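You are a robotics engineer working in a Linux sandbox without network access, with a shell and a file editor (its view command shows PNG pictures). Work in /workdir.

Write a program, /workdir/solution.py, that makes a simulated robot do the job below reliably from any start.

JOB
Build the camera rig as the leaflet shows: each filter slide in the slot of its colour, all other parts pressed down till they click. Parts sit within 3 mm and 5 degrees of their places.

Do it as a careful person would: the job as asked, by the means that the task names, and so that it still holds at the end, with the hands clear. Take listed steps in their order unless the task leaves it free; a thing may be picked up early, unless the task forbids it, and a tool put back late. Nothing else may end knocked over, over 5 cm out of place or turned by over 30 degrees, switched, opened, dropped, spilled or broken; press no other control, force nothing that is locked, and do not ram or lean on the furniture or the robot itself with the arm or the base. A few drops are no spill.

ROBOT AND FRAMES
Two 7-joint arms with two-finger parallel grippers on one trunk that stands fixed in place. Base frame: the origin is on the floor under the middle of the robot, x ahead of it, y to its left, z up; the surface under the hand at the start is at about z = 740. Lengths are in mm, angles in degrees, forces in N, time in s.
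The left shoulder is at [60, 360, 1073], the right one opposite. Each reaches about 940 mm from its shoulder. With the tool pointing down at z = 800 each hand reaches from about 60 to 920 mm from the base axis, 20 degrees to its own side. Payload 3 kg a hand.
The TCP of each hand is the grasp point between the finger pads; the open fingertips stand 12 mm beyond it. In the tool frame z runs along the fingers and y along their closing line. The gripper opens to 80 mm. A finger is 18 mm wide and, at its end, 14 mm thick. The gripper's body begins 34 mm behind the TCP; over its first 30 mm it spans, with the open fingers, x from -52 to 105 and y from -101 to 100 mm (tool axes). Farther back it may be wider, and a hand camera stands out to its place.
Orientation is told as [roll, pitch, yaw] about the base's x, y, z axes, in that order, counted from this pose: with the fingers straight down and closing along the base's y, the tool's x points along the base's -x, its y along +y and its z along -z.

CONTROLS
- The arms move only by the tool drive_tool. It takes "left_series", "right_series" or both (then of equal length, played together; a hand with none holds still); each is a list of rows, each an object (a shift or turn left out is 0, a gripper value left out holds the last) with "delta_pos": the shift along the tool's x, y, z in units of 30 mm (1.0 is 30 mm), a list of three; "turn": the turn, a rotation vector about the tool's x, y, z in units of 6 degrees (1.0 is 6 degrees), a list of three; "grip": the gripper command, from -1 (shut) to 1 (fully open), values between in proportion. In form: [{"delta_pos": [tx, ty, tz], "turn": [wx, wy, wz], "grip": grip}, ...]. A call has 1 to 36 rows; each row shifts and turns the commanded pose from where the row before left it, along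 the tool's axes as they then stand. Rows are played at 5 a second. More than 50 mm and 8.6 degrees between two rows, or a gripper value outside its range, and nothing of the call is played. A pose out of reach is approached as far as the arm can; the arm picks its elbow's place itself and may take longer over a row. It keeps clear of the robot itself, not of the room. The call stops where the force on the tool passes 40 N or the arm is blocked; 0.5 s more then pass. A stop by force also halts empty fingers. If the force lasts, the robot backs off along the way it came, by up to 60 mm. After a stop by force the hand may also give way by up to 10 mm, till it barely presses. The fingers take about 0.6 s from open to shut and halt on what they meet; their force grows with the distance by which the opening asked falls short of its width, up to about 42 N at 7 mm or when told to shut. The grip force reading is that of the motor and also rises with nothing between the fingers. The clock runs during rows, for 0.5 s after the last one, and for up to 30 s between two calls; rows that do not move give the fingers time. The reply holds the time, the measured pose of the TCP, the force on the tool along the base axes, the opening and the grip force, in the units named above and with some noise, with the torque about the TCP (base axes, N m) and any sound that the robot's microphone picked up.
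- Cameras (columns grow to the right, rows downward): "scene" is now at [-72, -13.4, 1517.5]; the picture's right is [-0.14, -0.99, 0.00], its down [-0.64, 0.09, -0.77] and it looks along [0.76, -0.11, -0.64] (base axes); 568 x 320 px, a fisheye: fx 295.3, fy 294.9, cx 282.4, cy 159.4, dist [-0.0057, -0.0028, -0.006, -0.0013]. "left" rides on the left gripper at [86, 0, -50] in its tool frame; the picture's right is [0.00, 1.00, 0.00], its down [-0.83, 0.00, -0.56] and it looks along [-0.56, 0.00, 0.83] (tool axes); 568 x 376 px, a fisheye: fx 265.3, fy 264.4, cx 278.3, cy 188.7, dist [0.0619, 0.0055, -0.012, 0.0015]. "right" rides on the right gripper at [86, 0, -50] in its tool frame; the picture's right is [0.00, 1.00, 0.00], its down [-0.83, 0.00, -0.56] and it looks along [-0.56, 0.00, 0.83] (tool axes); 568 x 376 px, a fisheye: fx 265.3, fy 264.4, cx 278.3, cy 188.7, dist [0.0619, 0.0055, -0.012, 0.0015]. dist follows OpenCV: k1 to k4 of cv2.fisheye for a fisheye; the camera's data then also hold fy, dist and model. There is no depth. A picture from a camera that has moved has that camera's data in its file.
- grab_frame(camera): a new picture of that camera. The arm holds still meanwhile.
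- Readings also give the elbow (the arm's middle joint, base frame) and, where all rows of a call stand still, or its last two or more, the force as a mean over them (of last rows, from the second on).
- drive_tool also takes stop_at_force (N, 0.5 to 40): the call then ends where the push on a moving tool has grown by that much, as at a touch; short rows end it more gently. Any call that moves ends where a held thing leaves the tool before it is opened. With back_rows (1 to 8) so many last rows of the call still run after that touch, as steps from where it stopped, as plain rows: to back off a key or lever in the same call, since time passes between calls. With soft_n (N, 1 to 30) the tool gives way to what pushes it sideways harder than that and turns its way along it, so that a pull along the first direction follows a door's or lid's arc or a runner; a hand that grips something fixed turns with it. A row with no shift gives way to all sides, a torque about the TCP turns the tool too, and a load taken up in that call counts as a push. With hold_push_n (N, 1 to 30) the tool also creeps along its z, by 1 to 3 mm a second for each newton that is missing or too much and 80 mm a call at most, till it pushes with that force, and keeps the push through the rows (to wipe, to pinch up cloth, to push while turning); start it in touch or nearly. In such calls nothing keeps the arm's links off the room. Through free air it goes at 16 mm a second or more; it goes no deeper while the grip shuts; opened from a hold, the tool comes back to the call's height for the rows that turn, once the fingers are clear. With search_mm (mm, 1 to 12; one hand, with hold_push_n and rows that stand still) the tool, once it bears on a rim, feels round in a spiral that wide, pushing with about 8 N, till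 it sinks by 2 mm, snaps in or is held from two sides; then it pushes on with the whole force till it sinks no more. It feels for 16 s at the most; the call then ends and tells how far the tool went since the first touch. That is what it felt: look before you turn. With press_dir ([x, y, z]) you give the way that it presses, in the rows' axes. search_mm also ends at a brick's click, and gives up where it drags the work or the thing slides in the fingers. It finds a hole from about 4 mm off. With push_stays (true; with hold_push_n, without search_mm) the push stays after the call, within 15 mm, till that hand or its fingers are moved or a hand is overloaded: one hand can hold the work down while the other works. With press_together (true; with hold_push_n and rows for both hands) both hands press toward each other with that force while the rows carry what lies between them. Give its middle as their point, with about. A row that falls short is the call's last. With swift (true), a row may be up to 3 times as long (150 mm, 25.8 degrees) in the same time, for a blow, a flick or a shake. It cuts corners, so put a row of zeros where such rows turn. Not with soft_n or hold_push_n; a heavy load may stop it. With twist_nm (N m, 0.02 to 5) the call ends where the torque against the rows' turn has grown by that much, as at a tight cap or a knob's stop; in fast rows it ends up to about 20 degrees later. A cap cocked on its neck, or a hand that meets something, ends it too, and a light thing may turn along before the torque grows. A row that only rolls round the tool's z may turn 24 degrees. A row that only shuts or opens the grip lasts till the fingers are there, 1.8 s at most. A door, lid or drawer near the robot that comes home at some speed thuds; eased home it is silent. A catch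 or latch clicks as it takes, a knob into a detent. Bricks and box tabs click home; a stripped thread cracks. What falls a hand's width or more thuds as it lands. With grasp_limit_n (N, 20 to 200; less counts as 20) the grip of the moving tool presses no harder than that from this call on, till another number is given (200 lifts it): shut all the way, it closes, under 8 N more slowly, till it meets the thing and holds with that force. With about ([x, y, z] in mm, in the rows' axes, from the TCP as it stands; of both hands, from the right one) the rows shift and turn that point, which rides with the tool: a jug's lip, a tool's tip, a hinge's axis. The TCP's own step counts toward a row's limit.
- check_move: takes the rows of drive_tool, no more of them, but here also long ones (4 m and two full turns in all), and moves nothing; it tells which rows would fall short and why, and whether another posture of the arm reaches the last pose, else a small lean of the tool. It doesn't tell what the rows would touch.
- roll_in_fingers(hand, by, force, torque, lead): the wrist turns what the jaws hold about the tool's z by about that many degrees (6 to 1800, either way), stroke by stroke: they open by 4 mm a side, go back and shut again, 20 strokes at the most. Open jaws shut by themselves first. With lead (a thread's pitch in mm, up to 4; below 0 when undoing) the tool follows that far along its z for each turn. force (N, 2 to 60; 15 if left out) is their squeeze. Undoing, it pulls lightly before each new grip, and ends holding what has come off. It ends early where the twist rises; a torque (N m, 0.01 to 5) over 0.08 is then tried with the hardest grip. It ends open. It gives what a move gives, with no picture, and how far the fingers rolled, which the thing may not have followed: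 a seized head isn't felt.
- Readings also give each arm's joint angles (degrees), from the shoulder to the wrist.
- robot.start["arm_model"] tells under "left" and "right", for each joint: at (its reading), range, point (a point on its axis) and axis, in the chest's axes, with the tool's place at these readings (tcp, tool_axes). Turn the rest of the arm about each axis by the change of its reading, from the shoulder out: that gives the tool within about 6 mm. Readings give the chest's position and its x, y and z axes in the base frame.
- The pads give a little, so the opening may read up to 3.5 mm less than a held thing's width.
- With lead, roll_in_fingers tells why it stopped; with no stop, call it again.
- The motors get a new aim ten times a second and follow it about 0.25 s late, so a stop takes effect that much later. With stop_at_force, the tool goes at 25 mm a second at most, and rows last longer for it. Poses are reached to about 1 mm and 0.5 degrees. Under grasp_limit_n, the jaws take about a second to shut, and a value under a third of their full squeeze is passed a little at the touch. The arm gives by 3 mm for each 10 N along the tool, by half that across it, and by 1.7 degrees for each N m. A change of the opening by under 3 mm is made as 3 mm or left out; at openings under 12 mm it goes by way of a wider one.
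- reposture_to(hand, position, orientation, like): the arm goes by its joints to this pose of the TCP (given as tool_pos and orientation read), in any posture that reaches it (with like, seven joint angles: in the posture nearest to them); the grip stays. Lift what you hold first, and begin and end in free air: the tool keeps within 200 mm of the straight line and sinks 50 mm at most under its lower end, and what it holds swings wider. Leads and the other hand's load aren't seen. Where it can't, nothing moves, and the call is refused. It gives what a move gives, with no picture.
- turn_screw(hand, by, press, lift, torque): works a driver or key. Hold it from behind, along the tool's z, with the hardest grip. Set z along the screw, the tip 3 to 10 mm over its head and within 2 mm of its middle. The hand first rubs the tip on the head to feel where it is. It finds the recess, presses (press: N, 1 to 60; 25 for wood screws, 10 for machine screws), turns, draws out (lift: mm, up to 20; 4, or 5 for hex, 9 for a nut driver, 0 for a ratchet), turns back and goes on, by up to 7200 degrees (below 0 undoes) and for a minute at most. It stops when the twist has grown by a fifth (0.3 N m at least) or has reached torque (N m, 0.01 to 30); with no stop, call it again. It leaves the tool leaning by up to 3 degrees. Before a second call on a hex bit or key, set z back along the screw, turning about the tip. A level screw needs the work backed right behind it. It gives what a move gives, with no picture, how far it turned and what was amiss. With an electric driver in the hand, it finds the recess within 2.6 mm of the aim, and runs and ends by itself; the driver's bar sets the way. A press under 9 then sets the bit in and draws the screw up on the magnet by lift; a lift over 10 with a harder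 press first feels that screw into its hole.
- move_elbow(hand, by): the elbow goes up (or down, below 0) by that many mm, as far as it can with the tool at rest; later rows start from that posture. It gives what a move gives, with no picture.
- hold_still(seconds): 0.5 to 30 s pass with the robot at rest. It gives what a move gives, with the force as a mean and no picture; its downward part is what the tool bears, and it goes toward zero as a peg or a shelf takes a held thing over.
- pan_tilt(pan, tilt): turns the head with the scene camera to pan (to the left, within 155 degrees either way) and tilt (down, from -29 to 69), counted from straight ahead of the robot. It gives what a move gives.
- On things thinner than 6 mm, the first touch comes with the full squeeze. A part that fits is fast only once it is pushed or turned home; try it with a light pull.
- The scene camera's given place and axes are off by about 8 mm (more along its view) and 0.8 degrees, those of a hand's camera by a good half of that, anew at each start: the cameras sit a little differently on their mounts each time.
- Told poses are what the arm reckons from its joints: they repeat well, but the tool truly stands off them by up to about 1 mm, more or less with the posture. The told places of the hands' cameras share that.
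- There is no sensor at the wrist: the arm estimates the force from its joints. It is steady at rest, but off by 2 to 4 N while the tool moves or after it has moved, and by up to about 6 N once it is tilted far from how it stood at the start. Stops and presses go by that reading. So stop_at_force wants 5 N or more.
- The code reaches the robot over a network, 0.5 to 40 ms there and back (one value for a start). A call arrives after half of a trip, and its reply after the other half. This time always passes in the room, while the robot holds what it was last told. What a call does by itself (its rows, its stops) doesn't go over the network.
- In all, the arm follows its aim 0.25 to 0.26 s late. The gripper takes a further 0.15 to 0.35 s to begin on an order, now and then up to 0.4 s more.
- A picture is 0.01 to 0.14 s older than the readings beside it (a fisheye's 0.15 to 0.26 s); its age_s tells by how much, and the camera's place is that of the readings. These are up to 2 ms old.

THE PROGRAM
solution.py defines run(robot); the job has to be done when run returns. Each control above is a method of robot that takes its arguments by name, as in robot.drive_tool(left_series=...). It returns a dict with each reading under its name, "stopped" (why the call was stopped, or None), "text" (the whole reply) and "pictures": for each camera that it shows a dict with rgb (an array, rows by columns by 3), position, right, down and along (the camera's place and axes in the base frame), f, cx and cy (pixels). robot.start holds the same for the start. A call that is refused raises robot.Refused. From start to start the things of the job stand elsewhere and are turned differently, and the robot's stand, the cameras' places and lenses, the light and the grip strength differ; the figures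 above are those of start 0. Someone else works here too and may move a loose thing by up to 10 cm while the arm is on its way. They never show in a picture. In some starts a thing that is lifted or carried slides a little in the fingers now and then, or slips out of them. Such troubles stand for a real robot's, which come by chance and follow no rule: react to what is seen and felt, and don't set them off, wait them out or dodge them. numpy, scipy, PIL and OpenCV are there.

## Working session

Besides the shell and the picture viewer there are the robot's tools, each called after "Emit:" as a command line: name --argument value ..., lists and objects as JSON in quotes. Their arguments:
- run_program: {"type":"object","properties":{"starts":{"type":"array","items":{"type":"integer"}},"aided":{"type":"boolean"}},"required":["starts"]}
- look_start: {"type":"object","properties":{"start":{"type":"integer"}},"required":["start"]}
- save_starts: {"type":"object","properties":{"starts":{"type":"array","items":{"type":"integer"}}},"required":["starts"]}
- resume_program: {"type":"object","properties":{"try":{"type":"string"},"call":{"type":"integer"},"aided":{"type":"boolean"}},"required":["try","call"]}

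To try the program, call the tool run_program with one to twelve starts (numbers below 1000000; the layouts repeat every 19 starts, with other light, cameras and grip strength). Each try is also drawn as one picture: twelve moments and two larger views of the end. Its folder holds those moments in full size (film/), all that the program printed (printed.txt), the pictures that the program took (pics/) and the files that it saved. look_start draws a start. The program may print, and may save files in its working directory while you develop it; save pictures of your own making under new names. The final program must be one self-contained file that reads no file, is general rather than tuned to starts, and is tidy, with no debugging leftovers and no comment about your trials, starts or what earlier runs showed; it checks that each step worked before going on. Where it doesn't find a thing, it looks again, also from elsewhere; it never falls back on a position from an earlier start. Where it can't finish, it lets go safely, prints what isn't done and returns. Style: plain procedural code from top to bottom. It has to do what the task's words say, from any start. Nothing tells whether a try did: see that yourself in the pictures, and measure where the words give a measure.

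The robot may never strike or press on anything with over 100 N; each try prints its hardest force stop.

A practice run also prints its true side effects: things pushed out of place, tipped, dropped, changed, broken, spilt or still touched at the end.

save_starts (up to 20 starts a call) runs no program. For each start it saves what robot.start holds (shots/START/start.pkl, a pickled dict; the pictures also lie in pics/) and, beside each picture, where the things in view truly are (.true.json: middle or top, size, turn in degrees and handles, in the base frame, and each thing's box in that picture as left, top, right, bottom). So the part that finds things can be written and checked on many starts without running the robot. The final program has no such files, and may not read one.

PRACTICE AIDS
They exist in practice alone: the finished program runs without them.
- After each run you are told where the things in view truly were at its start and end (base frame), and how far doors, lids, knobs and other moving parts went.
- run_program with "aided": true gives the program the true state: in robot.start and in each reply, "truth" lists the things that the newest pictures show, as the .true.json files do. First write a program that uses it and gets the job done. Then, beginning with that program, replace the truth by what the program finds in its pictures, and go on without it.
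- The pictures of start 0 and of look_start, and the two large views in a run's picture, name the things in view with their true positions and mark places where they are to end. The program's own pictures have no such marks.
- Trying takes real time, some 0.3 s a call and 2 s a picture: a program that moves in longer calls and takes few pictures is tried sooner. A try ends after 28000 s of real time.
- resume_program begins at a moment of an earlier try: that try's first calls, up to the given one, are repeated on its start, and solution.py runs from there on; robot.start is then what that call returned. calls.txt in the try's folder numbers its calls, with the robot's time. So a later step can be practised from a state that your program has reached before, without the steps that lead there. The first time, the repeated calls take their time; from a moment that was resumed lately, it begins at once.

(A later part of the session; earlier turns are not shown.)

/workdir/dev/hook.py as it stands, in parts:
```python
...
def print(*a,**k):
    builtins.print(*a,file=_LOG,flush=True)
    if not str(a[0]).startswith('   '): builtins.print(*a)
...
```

```bash
cd /workdir; diff -r src src_v44; cat src/*.py > solution.py; python3 -m py_compile solution.py; awk 'length>120' src/*.py; cp solution.py final_045.py; rm -rf src_v45; cp -r src src_v45; md5sum solution.py; wc -l solution.py; cat /tmp/ends2.py
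```

```text
diff -r src/f_finding.py src_v44/f_finding.py
74,77c74
<     """Notes the table's outline, out to the end of the arms' reach.
< 
<     The table is made of the bright patches that reach in before the robot; a side lies where most of their rows end.
<     """
---
>     """Notes the table's outline: the rectangle round the largest bright patch, out to the end of the arms' reach."""
82,85c79,81
<     before = (np.abs(points[..., :2] - [600, 0]) < [200, 400]).all(2) & (labels > 0)
<     x, y = (np.ma.masked_array(points[..., axis], ~np.isin(labels, labels[before])) for axis in (0, 1))
<     front, right, left = (np.ma.median(ends) for ends in (x.min(0), y.min(1), y.max(1)))
<     WORLD.outline = np.vstack([WORLD.outline, [-1, 0, front], [0, -1, right], [0, 1, -left]])
---
>     patch = np.float32(points[labels == np.bincount(labels[labels > 0]).argmax()][:, :2])
>     sides = ConvexHull(cv2.boxPoints(cv2.minAreaRect(patch))).equations
>     WORLD.outline = np.vstack([WORLD.outline, sides[sides[:, 0] < 0.7]])
edceef060f94e9591958ffcc301881ce  solution.py
1949 solution.py
import numpy as np
E={
154:[(545,-84,86),(552,19,836,-94),(554,38,836,-94),(546,-69,821,86),(539,-185,810,-94),(553,37,820,86),(544,-104,879,86),(546,-76,934,86)],
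155:[(606,27,42),(682,95,836,42),(697,108,836,-138),(617,37,821,42),(530,-41,810,-139),(695,107,820,42),(591,14,879,42),(612,32,934,42)],
156:[(616,-195,-171),(514,-211,836,9),(495,-214,836,9),(601,-198,821,-171),(716,-180,810,-172),(497,-214,820,-171),(635,-192,879,-171),(608,-197,934,-171)],
157:[(545,-57,174),(443,-45,836,-7),(424,-43,836,-6),(530,-55,821,174),(646,-68,810,-6),(425,-44,820,174),(565,-59,879,174),(537,-56,934,174)],
158:[(522,258,-137),(446,189,836,43),(433,175,836,43),(511,248,821,-138),(597,327,810,43),(434,176,820,-137),(537,272,879,-137),(516,253,934,-137)],
159:[(531,-10,127),(469,72,837,-53),(458,87,837,-53),(521,1,821,128),(592,-92,810,127),(458,86,821,127),(543,-26,879,127),(526,-4,934,127)],
160:[(632,-9,-91),(629,-112,836,-91),(630,-130,836,-91),(631,-24,821,-91),(634,93,810,88),(629,-130,820,-91),(632,11,879,-91),(631,-17,934,-91)],
161:[(624,-23,117),(578,68,836,-63),(569,85,836,-63),(617,-10,821,117),(670,-115,810,117),(570,84,820,117),(633,-41,879,117),(621,-16,934,117)],
162:[(523,-61,159),(427,-24,836,-21),(409,-17,836,-21),(509,-55,821,159),(618,-98,810,159),(410,-17,820,159),(541,-68,879,159),(515,-58,934,159)],
164:[(529,-86,-45),(602,-157,836,-45),(615,-171,836,-45),(540,-96,821,-44),(456,-14,810,135),(615,-170,820,-44),(515,-72,879,-44),(535,-91,934,-44)],
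165:[(667,-49,-124),(610,-135,836,-123),(600,-151,836,-123),(659,-62,821,-123),(723,36,810,57),(600,-150,820,-124),(678,-33,879,-123),(662,-56,934,-124)],
}
W=np.array([(102.7,0,836),(121.7,0,836),(15,0,821),(-102,0,810),(121,0,820),(-20,0,879),(8,0,934)])
for k,v in E.items():
    x,y,a=v[0]; c,s=np.cos(np.radians(a)),np.sin(np.radians(a)); P=np.array(v[1:],float)
    L=np.c_[(P[:,0]-x)*c+(P[:,1]-y)*s,-(P[:,0]-x)*s+(P[:,1]-y)*c,P[:,2]]
    half=np.array([180,180,360,180,360,360,360])
    print(k,'max off %.1f mm'%np.linalg.norm(L-W,axis=1).max(),'max turn %.0f deg'%np.abs((P[:,3]-a+half/2)%half-half/2).max())
```

Emit:
run_program --starts '[171,172,173,174,175,176,177,178,179,180,181,182]'

```text
start 171: the program ran to its end; ended at 796 s after 571 calls; force stops 0; side effects: none; picture: runs/045_start171/film.png
truly, at the start (base frame, mm): camera table stand middle [554.0, 2.0, 764.0], turned 3.0 degrees; orange filter slide middle [615.0, -493.0, 794.0], turned -83.0 degrees; blue filter slide middle [610.0, -445.0, 794.0], turned -83.0 degrees; box camera middle [470.0, 250.0, 768.0], turned 168.0 degrees; block battery middle [689.0, 312.0, 758.0], turned -146.0 degrees; matte box middle [828.0, -399.0, 767.0], turned 79.0 degrees; carrying handle middle [781.0, -116.0, 756.0], turned 106.0 degrees; field monitor middle [679.0, -268.0, 751.0], turned 161.0 degrees; slotted holder middle [613.0, -469.0, 750.0], turned -83.0 degrees; leaflet middle [962.0, -39.0, 873.0], turned -88.0 degrees
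truly, at the end (base frame, mm): camera table stand middle [554.0, 2.0, 764.0], turned 3.0 degrees; orange filter slide middle [657.0, 7.0, 836.0], turned 2.0 degrees; blue filter slide middle [675.0, 8.0, 836.0], turned 3.0 degrees; box camera middle [569.0, 3.0, 821.0], turned 3.0 degrees; block battery middle [452.0, -2.0, 810.0], turned -178.0 degrees; matte box middle [674.0, 8.0, 820.0], turned 2.0 degrees; carrying handle middle [534.0, 1.0, 879.0], turned 3.0 degrees; field monitor middle [562.0, 3.0, 934.0], turned 3.0 degrees; slotted holder middle [613.0, -469.0, 750.0], turned -83.0 degrees
The rig is built.

start 172: the program ran to its end; ended at 811 s after 593 calls; force stops 0; side effects: none; picture: runs/045_start172/film.png
truly, at the start (base frame, mm): camera table stand middle [576.0, -51.0, 764.0], turned 162.0 degrees; orange filter slide middle [603.0, -423.0, 794.0], turned -108.0 degrees; blue filter slide middle [618.0, -378.0, 794.0], turned -108.0 degrees; box camera middle [591.0, 220.0, 768.0], turned 153.0 degrees; block battery middle [817.0, 343.0, 758.0], turned 33.0 degrees; matte box middle [592.0, -238.0, 767.0], turned -107.0 degrees; carrying handle middle [704.0, 103.0, 756.0], turned 9.0 degrees; field monitor middle [742.0, -414.0, 751.0], turned -109.0 degrees; slotted holder middle [611.0, -401.0, 750.0], turned -108.0 degrees; leaflet middle [884.0, -73.0, 873.0], turned -85.0 degrees
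truly, at the end (base frame, mm): camera table stand middle [576.0, -51.0, 764.0], turned 162.0 degrees; orange filter slide middle [478.0, -19.0, 836.0], turned -18.0 degrees; blue filter slide middle [460.0, -13.0, 836.0], turned -18.0 degrees; box camera middle [562.0, -46.0, 821.0], turned 162.0 degrees; block battery middle [674.0, -82.0, 810.0], turned 162.0 degrees; matte box middle [462.0, -13.0, 820.0], turned 162.0 degrees; carrying handle middle [595.0, -57.0, 879.0], turned 162.0 degrees; field monitor middle [568.0, -48.0, 934.0], turned 162.0 degrees; slotted holder middle [611.0, -401.0, 750.0], turned -108.0 degrees
The rig is built.

start 173: the program ran to its end; ended at 860 s after 632 calls; force stops 0; side effects: none; picture: runs/045_start173/film.png
truly, at the start (base frame, mm): camera table stand middle [545.0, -84.0, 764.0], turned 86.0 degrees; orange filter slide middle [575.0, -430.0, 794.0], turned -83.0 degrees; blue filter slide middle [570.0, -382.0, 794.0], turned -83.0 degrees; box camera middle [468.0, 176.0, 768.0], turned 13.0 degrees; block battery middle [827.0, 175.0, 758.0], turned -25.0 degrees; matte box middle [729.0, -127.0, 767.0], turned 112.0 degrees; carrying handle middle [599.0, 190.0, 756.0], turned -85.0 degrees; field monitor middle [815.0, -447.0, 751.0], turned -10.0 degrees; slotted holder middle [572.0, -406.0, 750.0], turned -83.0 degrees
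truly, at the end (base frame, mm): camera table stand middle [545.0, -84.0, 764.0], turned 86.0 degrees; orange filter slide middle [552.0, 19.0, 836.0], turned -93.0 degrees; blue filter slide middle [554.0, 38.0, 836.0], turned -93.0 degrees; box camera middle [546.0, -69.0, 821.0], turned 87.0 degrees; block battery middle [539.0, -185.0, 810.0], turned -93.0 degrees; matte box middle [553.0, 37.0, 820.0], turned 86.0 degrees; carrying handle middle [544.0, -104.0, 879.0], turned 86.0 degrees; field monitor middle [546.0, -76.0, 934.0], turned 87.0 degrees; slotted holder middle [572.0, -406.0, 750.0], turned -83.0 degrees
Setback: the matte box has left the fingers.
Setback: the orange slide has left the fingers.
The rig is built.

start 174: the program ran to its end; ended at 847 s after 613 calls; force stops 0; side effects: none; picture: runs/045_start174/film.png
truly, at the start (base frame, mm): camera table stand middle [606.0, 27.0, 764.0], turned 42.0 degrees; orange filter slide middle [592.0, -422.0, 794.0], turned -59.0 degrees; blue filter slide middle [568.0, -381.0, 794.0], turned -59.0 degrees; box camera middle [523.0, 316.0, 768.0], turned 54.0 degrees; block battery middle [687.0, 386.0, 758.0], turned 48.0 degrees; matte box middle [475.0, -269.0, 767.0], turned -78.0 degrees; carrying handle middle [675.0, 233.0, 756.0], turned -154.0 degrees; field monitor middle [652.0, -178.0, 751.0], turned 5.0 degrees; slotted holder middle [580.0, -401.0, 750.0], turned -59.0 degrees
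truly, at the end (base frame, mm): camera table stand middle [606.0, 27.0, 764.0], turned 42.0 degrees; orange filter slide middle [682.0, 95.0, 836.0], turned 42.0 degrees; blue filter slide middle [696.0, 108.0, 836.0], turned -138.0 degrees; box camera middle [617.0, 37.0, 821.0], turned 42.0 degrees; block battery middle [530.0, -40.0, 810.0], turned -138.0 degrees; matte box middle [695.0, 108.0, 820.0], turned 42.0 degrees; carrying handle middle [591.0, 14.0, 879.0], turned 42.0 degrees; field monitor middle [612.0, 33.0, 934.0], turned 42.0 degrees; slotted holder middle [580.0, -401.0, 750.0], turned -59.0 degrees
The rig is built.

start 175: the program ran to its end; ended at 850 s after 617 calls; force stops 0; side effects: none; picture: runs/045_start175/film.png
truly, at the start (base frame, mm): camera table stand middle [616.0, -196.0, 764.0], turned -171.0 degrees; orange filter slide middle [623.0, -547.0, 794.0], turned -77.0 degrees; blue filter slide middle [612.0, -501.0, 794.0], turned -77.0 degrees; box camera middle [630.0, 153.0, 768.0], turned -155.0 degrees; block battery middle [781.0, 312.0, 758.0], turned -42.0 degrees; matte box middle [557.0, -365.0, 767.0], turned -135.0 degrees; carrying handle middle [638.0, -18.0, 756.0], turned 43.0 degrees; field monitor middle [882.0, -314.0, 751.0], turned -100.0 degrees; slotted holder middle [618.0, -524.0, 750.0], turned -77.0 degrees
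truly, at the end (base frame, mm): camera table stand middle [616.0, -196.0, 764.0], turned -171.0 degrees; orange filter slide middle [514.0, -211.0, 836.0], turned 9.0 degrees; blue filter slide middle [495.0, -214.0, 836.0], turned 9.0 degrees; box camera middle [601.0, -198.0, 821.0], turned -172.0 degrees; block battery middle [716.0, -180.0, 810.0], turned -171.0 degrees; matte box middle [496.0, -214.0, 820.0], turned -171.0 degrees; carrying handle middle [635.0, -193.0, 879.0], turned -172.0 degrees; field monitor middle [608.0, -197.0, 934.0], turned -171.0 degrees; slotted holder middle [618.0, -524.0, 750.0], turned -77.0 degrees
The rig is built.

start 176: the program ran to its end; ended at 765 s after 578 calls; force stops 0; side effects: none; picture: runs/045_start176/film.png
truly, at the start (base frame, mm): camera table stand middle [545.0, -57.0, 764.0], turned 174.0 degrees; orange filter slide middle [613.0, -518.0, 794.0], turned -100.0 degrees; blue filter slide middle [621.0, -471.0, 794.0], turned -100.0 degrees; box camera middle [625.0, 269.0, 768.0], turned -162.0 degrees; block battery middle [588.0, 142.0, 758.0], turned 41.0 degrees; matte box middle [461.0, -341.0, 784.0], turned -72.0 degrees; carrying handle middle [719.0, 138.0, 756.0], turned -17.0 degrees; field monitor middle [730.0, -292.0, 751.0], turned -135.0 degrees; slotted holder middle [617.0, -494.0, 750.0], turned -100.0 degrees
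truly, at the end (base frame, mm): camera table stand middle [545.0, -57.0, 764.0], turned 174.0 degrees; orange filter slide middle [443.0, -45.0, 836.0], turned -6.0 degrees; blue filter slide middle [424.0, -43.0, 836.0], turned -6.0 degrees; box camera middle [530.0, -55.0, 821.0], turned 174.0 degrees; block battery middle [647.0, -68.0, 810.0], turned 174.0 degrees; matte box middle [425.0, -44.0, 820.0], turned 174.0 degrees; carrying handle middle [565.0, -59.0, 879.0], turned 174.0 degrees; field monitor middle [537.0, -56.0, 934.0], turned 174.0 degrees; slotted holder middle [617.0, -494.0, 750.0], turned -100.0 degrees
truly, parts that move: light switch rocker turns from -7 (shut) to 7 (open) degrees: 7 at the start, 7 to 7 on the way, 7 at the end
The rig is built.

start 177: the program ran to its end; ended at 881 s after 654 calls; force stops 0; side effects: none; picture: runs/045_start177/film.png
truly, at the start (base frame, mm): camera table stand middle [522.0, 258.0, 764.0], turned -137.0 degrees; orange filter slide middle [675.0, -360.0, 794.0], turned -66.0 degrees; blue filter slide middle [655.0, -316.0, 794.0], turned -66.0 degrees; box camera middle [740.0, 145.0, 768.0], turned 92.0 degrees; block battery middle [619.0, 511.0, 758.0], turned 101.0 degrees; matte box middle [566.0, -46.0, 767.0], turned 56.0 degrees; carrying handle middle [720.0, -45.0, 756.0], turned -139.0 degrees; field monitor middle [725.0, -191.0, 751.0], turned 92.0 degrees; slotted holder middle [665.0, -338.0, 750.0], turned -66.0 degrees
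truly, at the end (base frame, mm): camera table stand middle [522.0, 258.0, 764.0], turned -137.0 degrees; orange filter slide middle [446.0, 188.0, 836.0], turned 43.0 degrees; blue filter slide middle [432.0, 175.0, 836.0], turned 43.0 degrees; box camera middle [511.0, 248.0, 821.0], turned -137.0 degrees; block battery middle [597.0, 327.0, 810.0], turned 44.0 degrees; matte box middle [434.0, 176.0, 820.0], turned -137.0 degrees; carrying handle middle [537.0, 271.0, 879.0], turned -137.0 degrees; field monitor middle [516.0, 252.0, 934.0], turned -137.0 degrees
truly, parts that move: light switch rocker turns from -7 (shut) to 7 (open) degrees: 7 at the start, 7 to 7 on the way, 7 at the end
Setback: the camera has left the fingers.
Setback: the battery has left the fingers.
Setback: the matte box is not where it was.
The rig is built.

start 178: the program ran to its end; ended at 858 s after 627 calls; force stops 0; side effects: none; picture: runs/045_start178/film.png
truly, at the start (base frame, mm): camera table stand middle [531.0, -11.0, 764.0], turned 127.0 degrees; orange filter slide middle [677.0, -411.0, 794.0], turned -85.0 degrees; blue filter slide middle [673.0, -363.0, 794.0], turned -85.0 degrees; box camera middle [560.0, 290.0, 768.0], turned -135.0 degrees; block battery middle [761.0, 213.0, 758.0], turned 171.0 degrees; matte box middle [653.0, -241.0, 767.0], turned -104.0 degrees; carrying handle middle [759.0, 60.0, 756.0], turned -104.0 degrees; field monitor middle [783.0, -187.0, 751.0], turned 147.0 degrees; slotted holder middle [675.0, -387.0, 750.0], turned -85.0 degrees
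truly, at the end (base frame, mm): camera table stand middle [531.0, -11.0, 764.0], turned 127.0 degrees; orange filter slide middle [469.0, 72.0, 836.0], turned -53.0 degrees; blue filter slide middle [457.0, 87.0, 836.0], turned -53.0 degrees; box camera middle [522.0, 1.0, 821.0], turned 127.0 degrees; block battery middle [592.0, -92.0, 810.0], turned 127.0 degrees; matte box middle [458.0, 86.0, 820.0], turned 127.0 degrees; carrying handle middle [543.0, -27.0, 879.0], turned 127.0 degrees; field monitor middle [526.0, -4.0, 934.0], turned 127.0 degrees
Setback: the matte box is not where it was.
Setback: the matte box has left the fingers.
The rig is built.

start 179: the program ran to its end; ended at 810 s after 592 calls; force stops 0; side effects: none; picture: runs/045_start179/film.png
truly, at the start (base frame, mm): camera table stand middle [632.0, -9.0, 764.0], turned -91.0 degrees; orange filter slide middle [540.0, -532.0, 794.0], turned -65.0 degrees; blue filter slide middle [520.0, -488.0, 794.0], turned -65.0 degrees; box camera middle [489.0, 312.0, 768.0], turned -15.0 degrees; block battery middle [458.0, 2.0, 758.0], turned -17.0 degrees; matte box middle [569.0, -315.0, 767.0], turned 45.0 degrees; carrying handle middle [758.0, -83.0, 756.0], turned 48.0 degrees; field monitor middle [812.0, -415.0, 751.0], turned 67.0 degrees; slotted holder middle [530.0, -510.0, 750.0], turned -65.0 degrees; leaflet middle [924.0, -100.0, 873.0], turned -90.0 degrees
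truly, at the end (base frame, mm): camera table stand middle [632.0, -9.0, 764.0], turned -91.0 degrees; orange filter slide middle [630.0, -112.0, 836.0], turned -91.0 degrees; blue filter slide middle [629.0, -131.0, 836.0], turned -91.0 degrees; box camera middle [631.0, -24.0, 821.0], turned -91.0 degrees; block battery middle [634.0, 93.0, 810.0], turned 89.0 degrees; matte box middle [629.0, -130.0, 820.0], turned -91.0 degrees; carrying handle middle [632.0, 11.0, 879.0], turned -92.0 degrees; field monitor middle [631.0, -17.0, 934.0], turned -91.0 degrees; slotted holder middle [530.0, -510.0, 750.0], turned -65.0 degrees
The rig is built.

start 180: the program ran to its end; ended at 898 s after 653 calls; force stops 0; side effects: none; picture: runs/045_start180/film.png
truly, at the start (base frame, mm): camera table stand middle [624.0, -23.0, 764.0], turned 117.0 degrees; orange filter slide middle [792.0, -411.0, 794.0], turned -56.0 degrees; blue filter slide middle [766.0, -371.0, 794.0], turned -56.0 degrees; box camera middle [505.0, 235.0, 768.0], turned 88.0 degrees; block battery middle [676.0, 344.0, 758.0], turned -112.0 degrees; matte box middle [471.0, -313.0, 767.0], turned -170.0 degrees; carrying handle middle [937.0, 315.0, 756.0], turned -115.0 degrees; field monitor middle [761.0, -265.0, 751.0], turned -179.0 degrees; slotted holder middle [779.0, -391.0, 750.0], turned -56.0 degrees
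truly, at the end (base frame, mm): camera table stand middle [624.0, -23.0, 764.0], turned 117.0 degrees; orange filter slide middle [578.0, 68.0, 836.0], turned -63.0 degrees; blue filter slide middle [570.0, 85.0, 836.0], turned -63.0 degrees; box camera middle [617.0, -10.0, 821.0], turned 117.0 degrees; block battery middle [670.0, -115.0, 810.0], turned 117.0 degrees; matte box middle [570.0, 84.0, 820.0], turned 117.0 degrees; carrying handle middle [633.0, -41.0, 879.0], turned 117.0 degrees; field monitor middle [621.0, -16.0, 934.0], turned 117.0 degrees
The rig is built.

start 181: the program ran to its end; ended at 974 s after 712 calls; force stops 0; side effects: none; picture: runs/045_start181/film.png
truly, at the start (base frame, mm): camera table stand middle [523.0, -61.0, 764.0], turned 159.0 degrees; orange filter slide middle [611.0, -598.0, 794.0], turned -98.0 degrees; blue filter slide middle [618.0, -550.0, 794.0], turned -98.0 degrees; box camera middle [722.0, 177.0, 768.0], turned 3.0 degrees; block battery middle [827.0, 64.0, 758.0], turned -2.0 degrees; matte box middle [396.0, -421.0, 767.0], turned -91.0 degrees; carrying handle middle [811.0, 293.0, 756.0], turned 115.0 degrees; field monitor middle [569.0, -283.0, 751.0], turned 38.0 degrees; leaflet middle [820.0, -215.0, 873.0], turned -92.0 degrees; slotted holder middle [615.0, -574.0, 750.0], turned -98.0 degrees
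truly, at the end (base frame, mm): camera table stand middle [523.0, -61.0, 764.0], turned 159.0 degrees; orange filter slide middle [427.0, -24.0, 836.0], turned 159.0 degrees; blue filter slide middle [409.0, -17.0, 836.0], turned -21.0 degrees; box camera middle [509.0, -56.0, 821.0], turned 159.0 degrees; block battery middle [618.0, -98.0, 810.0], turned 159.0 degrees; matte box middle [410.0, -17.0, 820.0], turned 159.0 degrees; carrying handle middle [541.0, -68.0, 879.0], turned 160.0 degrees; field monitor middle [515.0, -58.0, 934.0], turned 159.0 degrees; slotted holder middle [614.0, -574.0, 750.0], turned -98.0 degrees
truly, parts that move: light switch rocker turns from -7 (shut) to 7 (open) degrees: 7 at the start, 7 to 7 on the way, 7 at the end
Setback: the battery has left the fingers.
Setback: the handle has left the fingers.
The rig is built.

start 182: the program ran to its end; ended at 992 s after 706 calls; force stops 0; side effects: none; picture: runs/045_start182/film.png
truly, at the start (base frame, mm): camera table stand middle [643.0, -8.0, 764.0], turned -39.0 degrees; orange filter slide middle [745.0, -396.0, 794.0], turned -88.0 degrees; blue filter slide middle [743.0, -348.0, 794.0], turned -88.0 degrees; box camera middle [530.0, 373.0, 768.0], turned 165.0 degrees; block battery middle [431.0, 99.0, 758.0], turned 131.0 degrees; matte box middle [457.0, -265.0, 767.0], turned -56.0 degrees; carrying handle middle [682.0, 268.0, 756.0], turned 45.0 degrees; field monitor middle [516.0, -518.0, 751.0], turned -100.0 degrees; slotted holder middle [744.0, -372.0, 750.0], turned -88.0 degrees
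truly, at the end (base frame, mm): camera table stand middle [643.0, -8.0, 764.0], turned -39.0 degrees; orange filter slide middle [722.0, -72.0, 836.0], turned -39.0 degrees; blue filter slide middle [737.0, -84.0, 836.0], turned -39.0 degrees; box camera middle [654.0, -17.0, 821.0], turned -39.0 degrees; block battery middle [563.0, 56.0, 810.0], turned 141.0 degrees; matte box middle [736.0, -83.0, 820.0], turned -39.0 degrees; carrying handle middle [627.0, 5.0, 879.0], turned -39.0 degrees; field monitor middle [649.0, -13.0, 934.0], turned -39.0 degrees
Setback: the camera has shifted in the fingers.
Setback: the matte box has left the fingers.
Setback: the blue slide has left the fingers.
The rig is built.
```

```bash
cd /workdir; cat > /tmp/ends3.py <<'EOF'
import numpy as np
E={
171:[(554,2,3),(657,7,836,2),(675,8,836,3),(569,3,821,3),(452,-2,810,-178),(674,8,820,2),(534,1,879,3),(562,3,934,3)],
172:[(576,-51,162),(478,-19,836,-18),(460,-13,836,-18),(562,-46,821,162),(674,-82,810,162),(462,-13,820,162),(595,-57,879,162),(568,-48,934,162)],
173:[(545,-84,86),(552,19,836,-93),(554,38,836,-93),(546,-69,821,87),(539,-185,810,-93),(553,37,820,86),(544,-104,879,86),(546,-76,934,87)],
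174:[(606,27,42),(682,95,836,42),(696,108,836,-138),(617,37,821,42),(530,-40,810,-138),(695,108,820,42),(591,14,879,42),(612,33,934,42)],
175:[(616,-196,-171),(514,-211,836,9),(495,-214,836,9),(601,-198,821,-172),(716,-180,810,-171),(496,-214,820,-171),(635,-193,879,-172),(608,-197,934,-171)],
176:[(545,-57,174),(443,-45,836,-6),(424,-43,836,-6),(530,-55,821,174),(647,-68,810,174),(425,-44,820,174),(565,-59,879,174),(537,-56,934,174)],
177:[(522,258,-137),(446,188,836,43),(432,175,836,43),(511,248,821,-137),(597,327,810,44),(434,176,820,-137),(537,271,879,-137),(516,252,934,-137)],
178:[(531,-11,127),(469,72,836,-53),(457,87,836,-53),(522,1,821,127),(592,-92,810,127),(458,86,820,127),(543,-27,879,127),(526,-4,934,127)],
179:[(632,-9,-91),(630,-112,836,-91),(629,-131,836,-91),(631,-24,821,-91),(634,93,810,89),(629,-130,820,-91),(632,11,879,-92),(631,-17,934,-91)],
180:[(624,-23,117),(578,68,836,-63),(570,85,836,-63),(617,-10,821,117),(670,-115,810,117),(570,84,820,117),(633,-41,879,117),(621,-16,934,117)],
181:[(523,-61,159),(427,-24,836,159),(409,-17,836,-21),(509,-56,821,159),(618,-98,810,159),(410,-17,820,159),(541,-68,879,160),(515,-58,934,159)],
182:[(643,-8,-39),(722,-72,836,-39),(737,-84,836,-39),(654,-17,821,-39),(563,56,810,141),(736,-83,820,-39),(627,5,879,-39),(649,-13,934,-39)],
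}
W=np.array([(102.7,0,836),(121.7,0,836),(15,0,821),(-102,0,810),(121,0,820),(-20,0,879),(8,0,934)])
for k,v in E.items():
    x,y,a=v[0]; c,s=np.cos(np.radians(a)),np.sin(np.radians(a)); P=np.array(v[1:],float)
    L=np.c_[(P[:,0]-x)*c+(P[:,1]-y)*s,-(P[:,0]-x)*s+(P[:,1]-y)*c,P[:,2]]
    half=np.array([180,180,360,180,360,360,360])
    print(k,'max off %.1f mm'%np.linalg.norm(L-W,axis=1).max(),'max turn %.0f deg'%np.abs((P[:,3]-a+half/2)%half-half/2).max())
EOF
python3 /tmp/ends3.py; md5sum solution.py final_045.py; grep -n -i -E "truth|open\(|np\.load|np\.save|imwrite|pickle|start [0-9]+|debug|TODO" solution.py; ls runs/045_start182
```

```text
171 max off 1.3 mm max turn 1 deg
172 max off 1.2 mm max turn 0 deg
173 max off 1.3 mm max turn 1 deg
174 max off 1.3 mm max turn 0 deg
175 max off 1.3 mm max turn 1 deg
176 max off 1.3 mm max turn 0 deg
177 max off 1.0 mm max turn 1 deg
178 max off 1.1 mm max turn 0 deg
179 max off 0.9 mm max turn 1 deg
180 max off 1.3 mm max turn 0 deg
181 max off 0.7 mm max turn 1 deg
182 max off 1.5 mm max turn 0 deg
edceef060f94e9591958ffcc301881ce  solution.py
edceef060f94e9591958ffcc301881ce  final_045.py
calls.txt
film
film.png
pics
printed.txt
solution.py
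```

View /workdir/runs/045_start182/film.png

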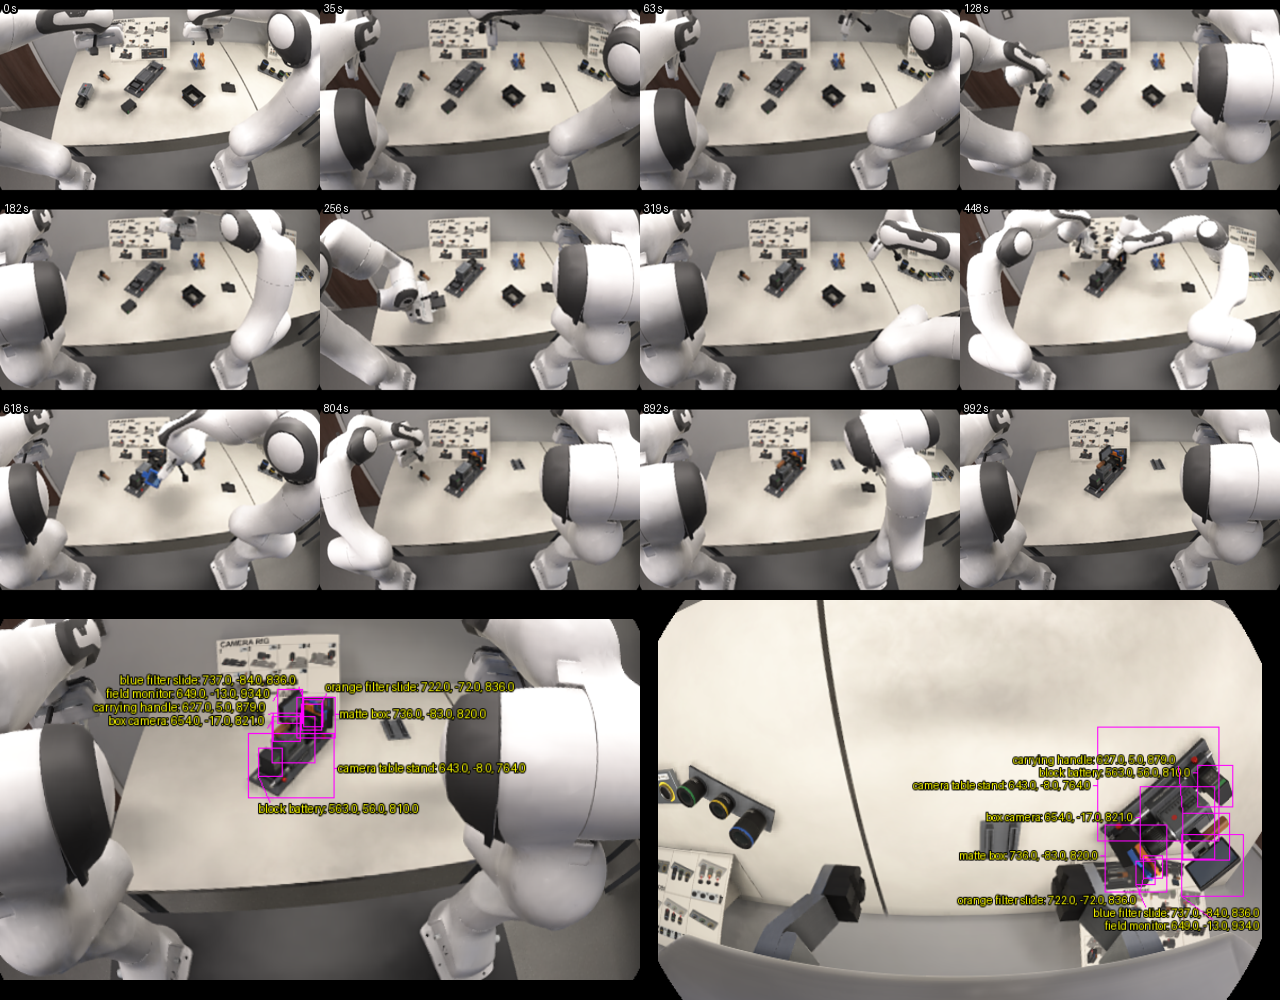

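View /workdir/runs/045_start171/film.png

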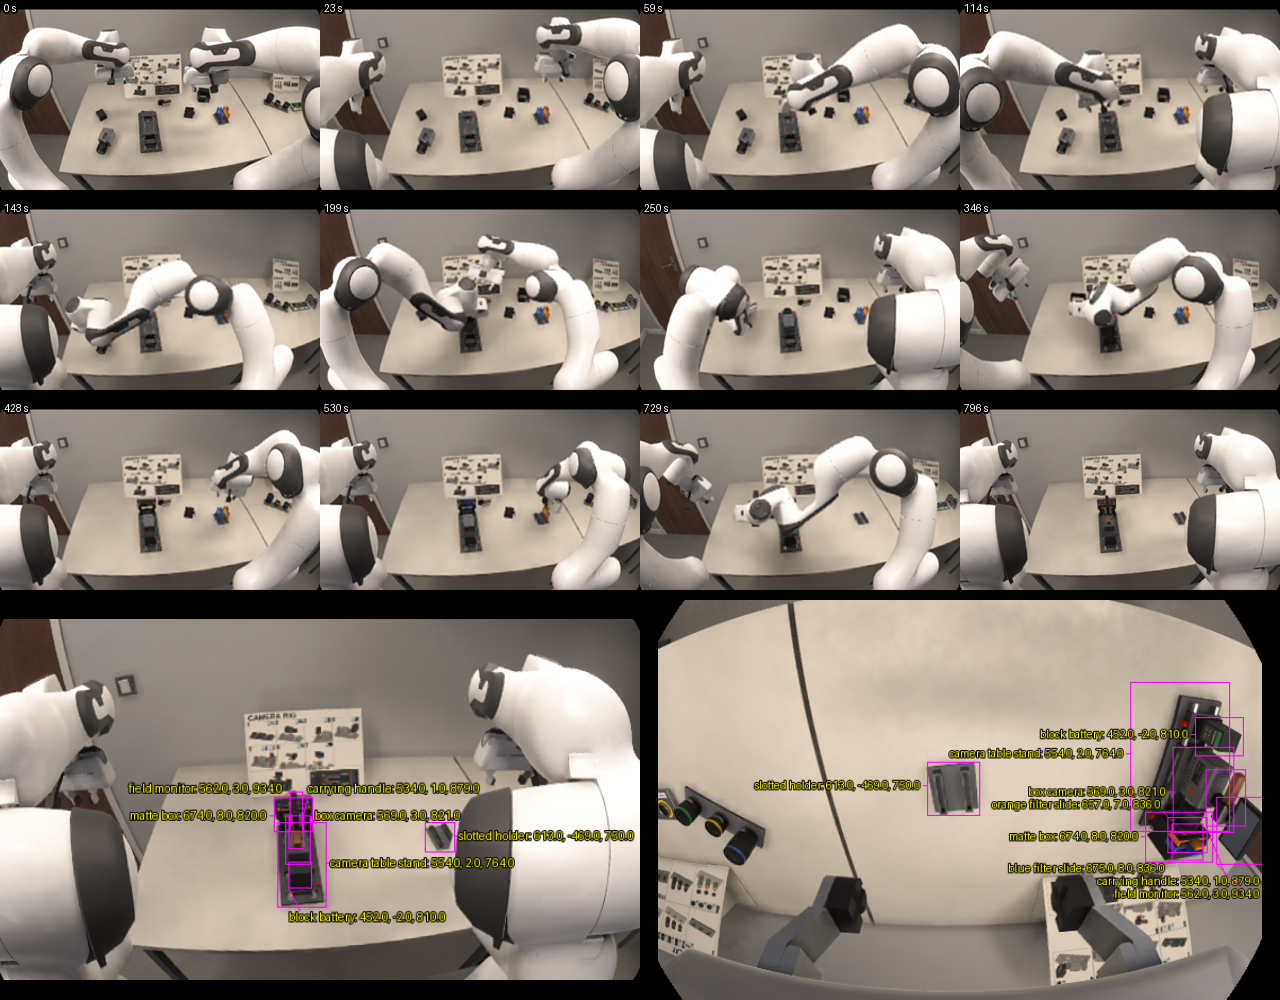

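```bash
cd /workdir; head -c 1500 runs/045_start171/calls.txt; echo; for d in runs/045_start*; do echo $d clicks $(grep -c -i click $d/calls.txt) thuds $(grep -c -i thud $d/calls.txt); done; grep -n -i -E "batter|symm|half.turn" solution.py; ls; ls dev
```

```text
1 1.8 s reposture_to
2 3.5 s reposture_to
3 5.0 s reposture_to
4 6.2 s drive_tool
5 6.2 s grab_frame
6 7.9 s reposture_to
7 9.4 s reposture_to
8 10.6 s drive_tool
9 10.6 s grab_frame
10 11.9 s reposture_to
11 13.0 s drive_tool
12 13.1 s grab_frame
13 14.9 s reposture_to
14 16.6 s reposture_to
15 17.7 s drive_tool
16 17.8 s grab_frame
17 20.0 s reposture_to
18 21.2 s drive_tool
19 21.2 s grab_frame
20 23.3 s reposture_to
21 24.5 s drive_tool
22 24.5 s grab_frame
23 26.9 s reposture_to
24 28.4 s reposture_to
25 30.3 s drive_tool
26 30.4 s grab_frame
27 31.6 s reposture_to
28 32.8 s drive_tool
29 32.8 s grab_frame
30 34.6 s reposture_to
31 36.3 s reposture_to
32 37.5 s drive_tool
33 37.5 s grab_frame
34 39.3 s reposture_to
35 40.6 s reposture_to
36 41.8 s drive_tool
37 41.8 s grab_frame
38 47.5 s reposture_to
39 49.3 s reposture_to
40 51.1 s reposture_to
41 52.9 s reposture_to
42 54.1 s drive_tool
43 54.1 s grab_frame
44 56.1 s reposture_to
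45 57.9 s reposture_to
46 59.0 s drive_tool
47 59.0 s grab_frame
48 60.9 s reposture_to
49 62.7 s reposture_to
50 63.9 s drive_tool
51 63.9 s grab_frame
52 66.3 s reposture_to
53 67.9 s reposture_to
54 70.2 s reposture_to
55 72.1 s drive_tool
56 72.2 s grab_frame
57 74.1 s reposture_to
58 75.9 s reposture_to
59 77.1 s drive_tool
60 77.1 s grab_frame
61 79.0 s reposture_to
62 80.8 s reposture_to
63 82.0 s drive_tool
64 82.0 s grab_frame
65 113.7 s reposture_to
66 115.4 s reposture_to
67 117.2 s reposture_to
68 118.9 s reposture_to
69 120.0 s d
runs/045_start171 clicks 0 thuds 0
runs/045_start172 clicks 0 thuds 0
runs/045_start173 clicks 0 thuds 0
runs/045_start174 clicks 0 thuds 0
runs/045_start175 clicks 0 thuds 0
runs/045_start176 clicks 0 thuds 0
runs/045_start177 clicks 0 thuds 0
runs/045_start178 clicks 0 thuds 0
runs/045_start179 clicks 0 thuds 0
runs/045_start180 clicks 0 thuds 0
runs/045_start181 clicks 0 thuds 0
runs/045_start182 clicks 0 thuds 0
260:def battery_solids():
324:def battery_pinches():
401:        thing_of("battery", battery_solids(), battery_pinches(), (-102, 0, 35), 14, twin=True),
1081:    """How green the views are where a battery at this pose has its band, which alone tells its top from its foot."""
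1115:    if thing.name == "battery":
__pycache__
dev
final_026.py
final_027.py
final_043.py
final_044.py
final_045.py
pics
runs
shots
solution.py
src
src_v14
src_v17
src_v18
src_v22
src_v23
src_v24
src_v25
src_v27
src_v43
src_v44
src_v45
start0
a.png
a1.png
a2.png
alt
b.png
ba.pkl
ba.py
c.png
cam.py
common.py
dims.py
ed.py
exp1.py
exp2.py
exp3.py
exp4.py
fit_battery.png
fit_blue.png
fit_camera.png
fit_handle.png
fit_holder.png
fit_matte.png
fit_monitor.png
fit_orange.png
fit_stand.png
hook.py
kin0.py
lay.py
leafA.jpg
leafB.jpg
load.py
m0.png
m1.png
maps.png
matte.jpg
mk.sh
mont.py
mv.py
ortho.py
presses.py
replay.py
res1.py
sift_ba.py
supports.py
t1.py
t152.py
t163.py
t163b.py
t163c.py
t163d.py
t163e.py
t2.py
t3.py
t4.py
t5.py
tab.py
tcol.py
tcover.py
tflip.py
tflip2.py
tleaf.py
tleaf2.py
tmap.py
tout.py
tout2.py
tpaths.py
tplan.py
truefit.pkl
tstreak.py
tsurv.py
tsurvey.py
```

```bash
cd /workdir; cat src/a_head.py src/i_run.py
```

```text
"""Builds the camera rig of the leaflet with two arms.

Every thing is a small solid model that is found in the hand cameras' pictures and fitted to
their edges. A part is picked up, passed to the other hand where it has to be turned, measured
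in the fingers, set into its socket and pressed home. Lengths are in mm, angles in degrees.
"""
import functools
import itertools
from types import SimpleNamespace as Record

import cv2
import numpy as np
from numpy.lib.stride_tricks import sliding_window_view
from scipy.linalg import block_diag
from scipy.spatial import ConvexHull, cKDTree
from scipy.spatial.transform import Rotation

X, Y, Z = np.eye(3)
HANDS = ("left", "right")
OTHER = {"left": "right", "right": "left"}
RANDOM = np.random.default_rng(0)
WORLD = Record()


class Setback(Exception):
    """A step did not work; the hands are clear and the step may be tried again."""


class NoWay(Setback):
    """An arm cannot get to a posture."""


class Impasse(Setback):
    """A thing was not found in a search of the whole table, or no hand gets at it."""


def altered(record, **changes):
    return Record(**{**vars(record), **changes})


# ---------------------------------------------------------------- poses

def unit(v):
    v = np.asarray(v, float)
    return v / np.maximum(np.linalg.norm(v, axis=-1, keepdims=True), 1e-9)


def turn(vector):
    """Rotation matrix of a rotation vector."""
    return Rotation.from_rotvec(vector, degrees=True).as_matrix()


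def turn_of(rotation):
    return Rotation.from_matrix(rotation).as_rotvec(degrees=True)


def pose(position=(0, 0, 0), rotation=np.eye(3)):
    position, rotation = np.asarray(position, float), np.asarray(rotation, float)
    out = np.zeros(np.broadcast_shapes(position.shape[:-1], rotation.shape[:-2]) + (4, 4))
    out[..., :3, :3], out[..., :3, 3], out[..., 3, 3] = rotation, position, 1
    return out


def inverse(frame):
    return np.linalg.inv(frame)


def carry(frame, points):
    """Points given in a frame, told in that frame's parent."""
    moved = points @ np.swapaxes(frame[..., :3, :3], -1, -2)
    return moved + (frame[:3, 3] if frame.ndim == 2 else frame[..., None, :3, 3])


def raised(frame, height):
    return pose(Z * height) @ frame


def backed(tool, distance):
    """A tool's pose drawn back along its fingers."""
    return tool @ pose(-Z * distance)


def nudge(frame, step, pivot):
    """The frame shifted by step[:3] and turned by step[3:] about the pivot."""
    return pose(pivot + step[:3], turn(step[3:])) @ pose(-pivot) @ frame


def middle_of(thing):
    return carry(thing.frame, thing.model.middle)


def apart(a, b, point=np.zeros(3)):
    """Distance at a point and angle between two poses of one thing."""
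    return (np.linalg.norm(carry(a, point) - carry(b, point)),
            np.linalg.norm(turn_of(a[:3, :3].T @ b[:3, :3])))


# ---------------------------------------------------------------- the job

def advance(part):
    """Takes the next step that brings a part nearer to its seat."""
    if WORLD.stand_moved:
        locate(WORLD.stand)
        WORLD.stand_moved = False
    hand = holder_of(part)
    if hand:
        part.grasp.uses += 1
        held = Record(hand=hand, grasp=part.grasp, opening=part.grasp.openings[0], cost=0)
        plan = part.grasp.exact and part.grasp.uses <= 3 and route(part, [held])
        if not plan:
            disfavour(part, part.grasp.meant)
            put_down(part)
        elif plan.meeting:
            hand_over(part, plan)
        else:
            set_in(part, plan.next)
    else:
        locate(part)
        plan = part.misses < 2 and route(part, picks_in_turn(part))
        if plan:
            pick_up(part, plan.pick)
        else:
            fetch(part)


def bring_near(part):
    """Takes the next step that brings a part to where a hand gets at it when its turn comes."""
    if holder_of(part):
        put_down(part)
    else:
        locate(part)
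        fetch(part)
    if not holder_of(part):
        locate(part)


def can_wait(part):
    """Whether a part may lie as it does: a hand gets at it when its turn comes, or none does now."""
    return not holder_of(part) and (part.frame is None or picks_in_turn(part) or not any(ways_to_fetch(part)))


def persist(step, part, done, tries):
    """Repeats a step till the part's state is as wanted, an impasse counting as six tries; tells if it came to that."""
    while tries > 0 and not done(part):
        tries -= 1
        try:
            step(part)
        except (Setback, WORLD.robot.Refused) as setback:
            print(f"Setback: {setback}.")
            tries -= 5 * isinstance(setback, Impasse)
    return done(part)


def free_hands():
    for part in filter(None, list(WORLD.held.values())):
        persist(put_down, part, lambda part: not holder_of(part), 3)


def prepare(robot):
    WORLD.robot, WORLD.state, WORLD.table, WORLD.clicks, WORLD.stand_moved = robot, robot.start, 740.0, 0, False
    WORLD.held, WORLD.mounts = dict.fromkeys(HANDS), {hand: np.zeros(6) for hand in HANDS}
    WORLD.tones = dict.fromkeys(HANDS, 1.0)
    WORLD.stand, WORLD.leaflet, WORLD.holder, WORLD.parts = make_things()
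    WORLD.things = [WORLD.stand, WORLD.leaflet, WORLD.holder, *WORLD.parts]


def build():
    survey()
    for index, part in enumerate(WORLD.parts):
        for later in WORLD.parts[index + 1:]:
            persist(bring_near, later, can_wait, 5)
            free_hands()
        if not persist(advance, part, lambda part: part.built, 30):
            return


def run(robot):
    prepare(robot)
    try:
        build()
    except (Setback, robot.Refused) as setback:
        print(setback)
    free_hands()
    for hand in HANDS:
        try:
            park(hand)
        except Setback as setback:
            print(setback)
    left = [part.name for part in WORLD.parts if not part.built]
    print("Not built in: " + ", ".join(left) if left else "The rig is built.")
```

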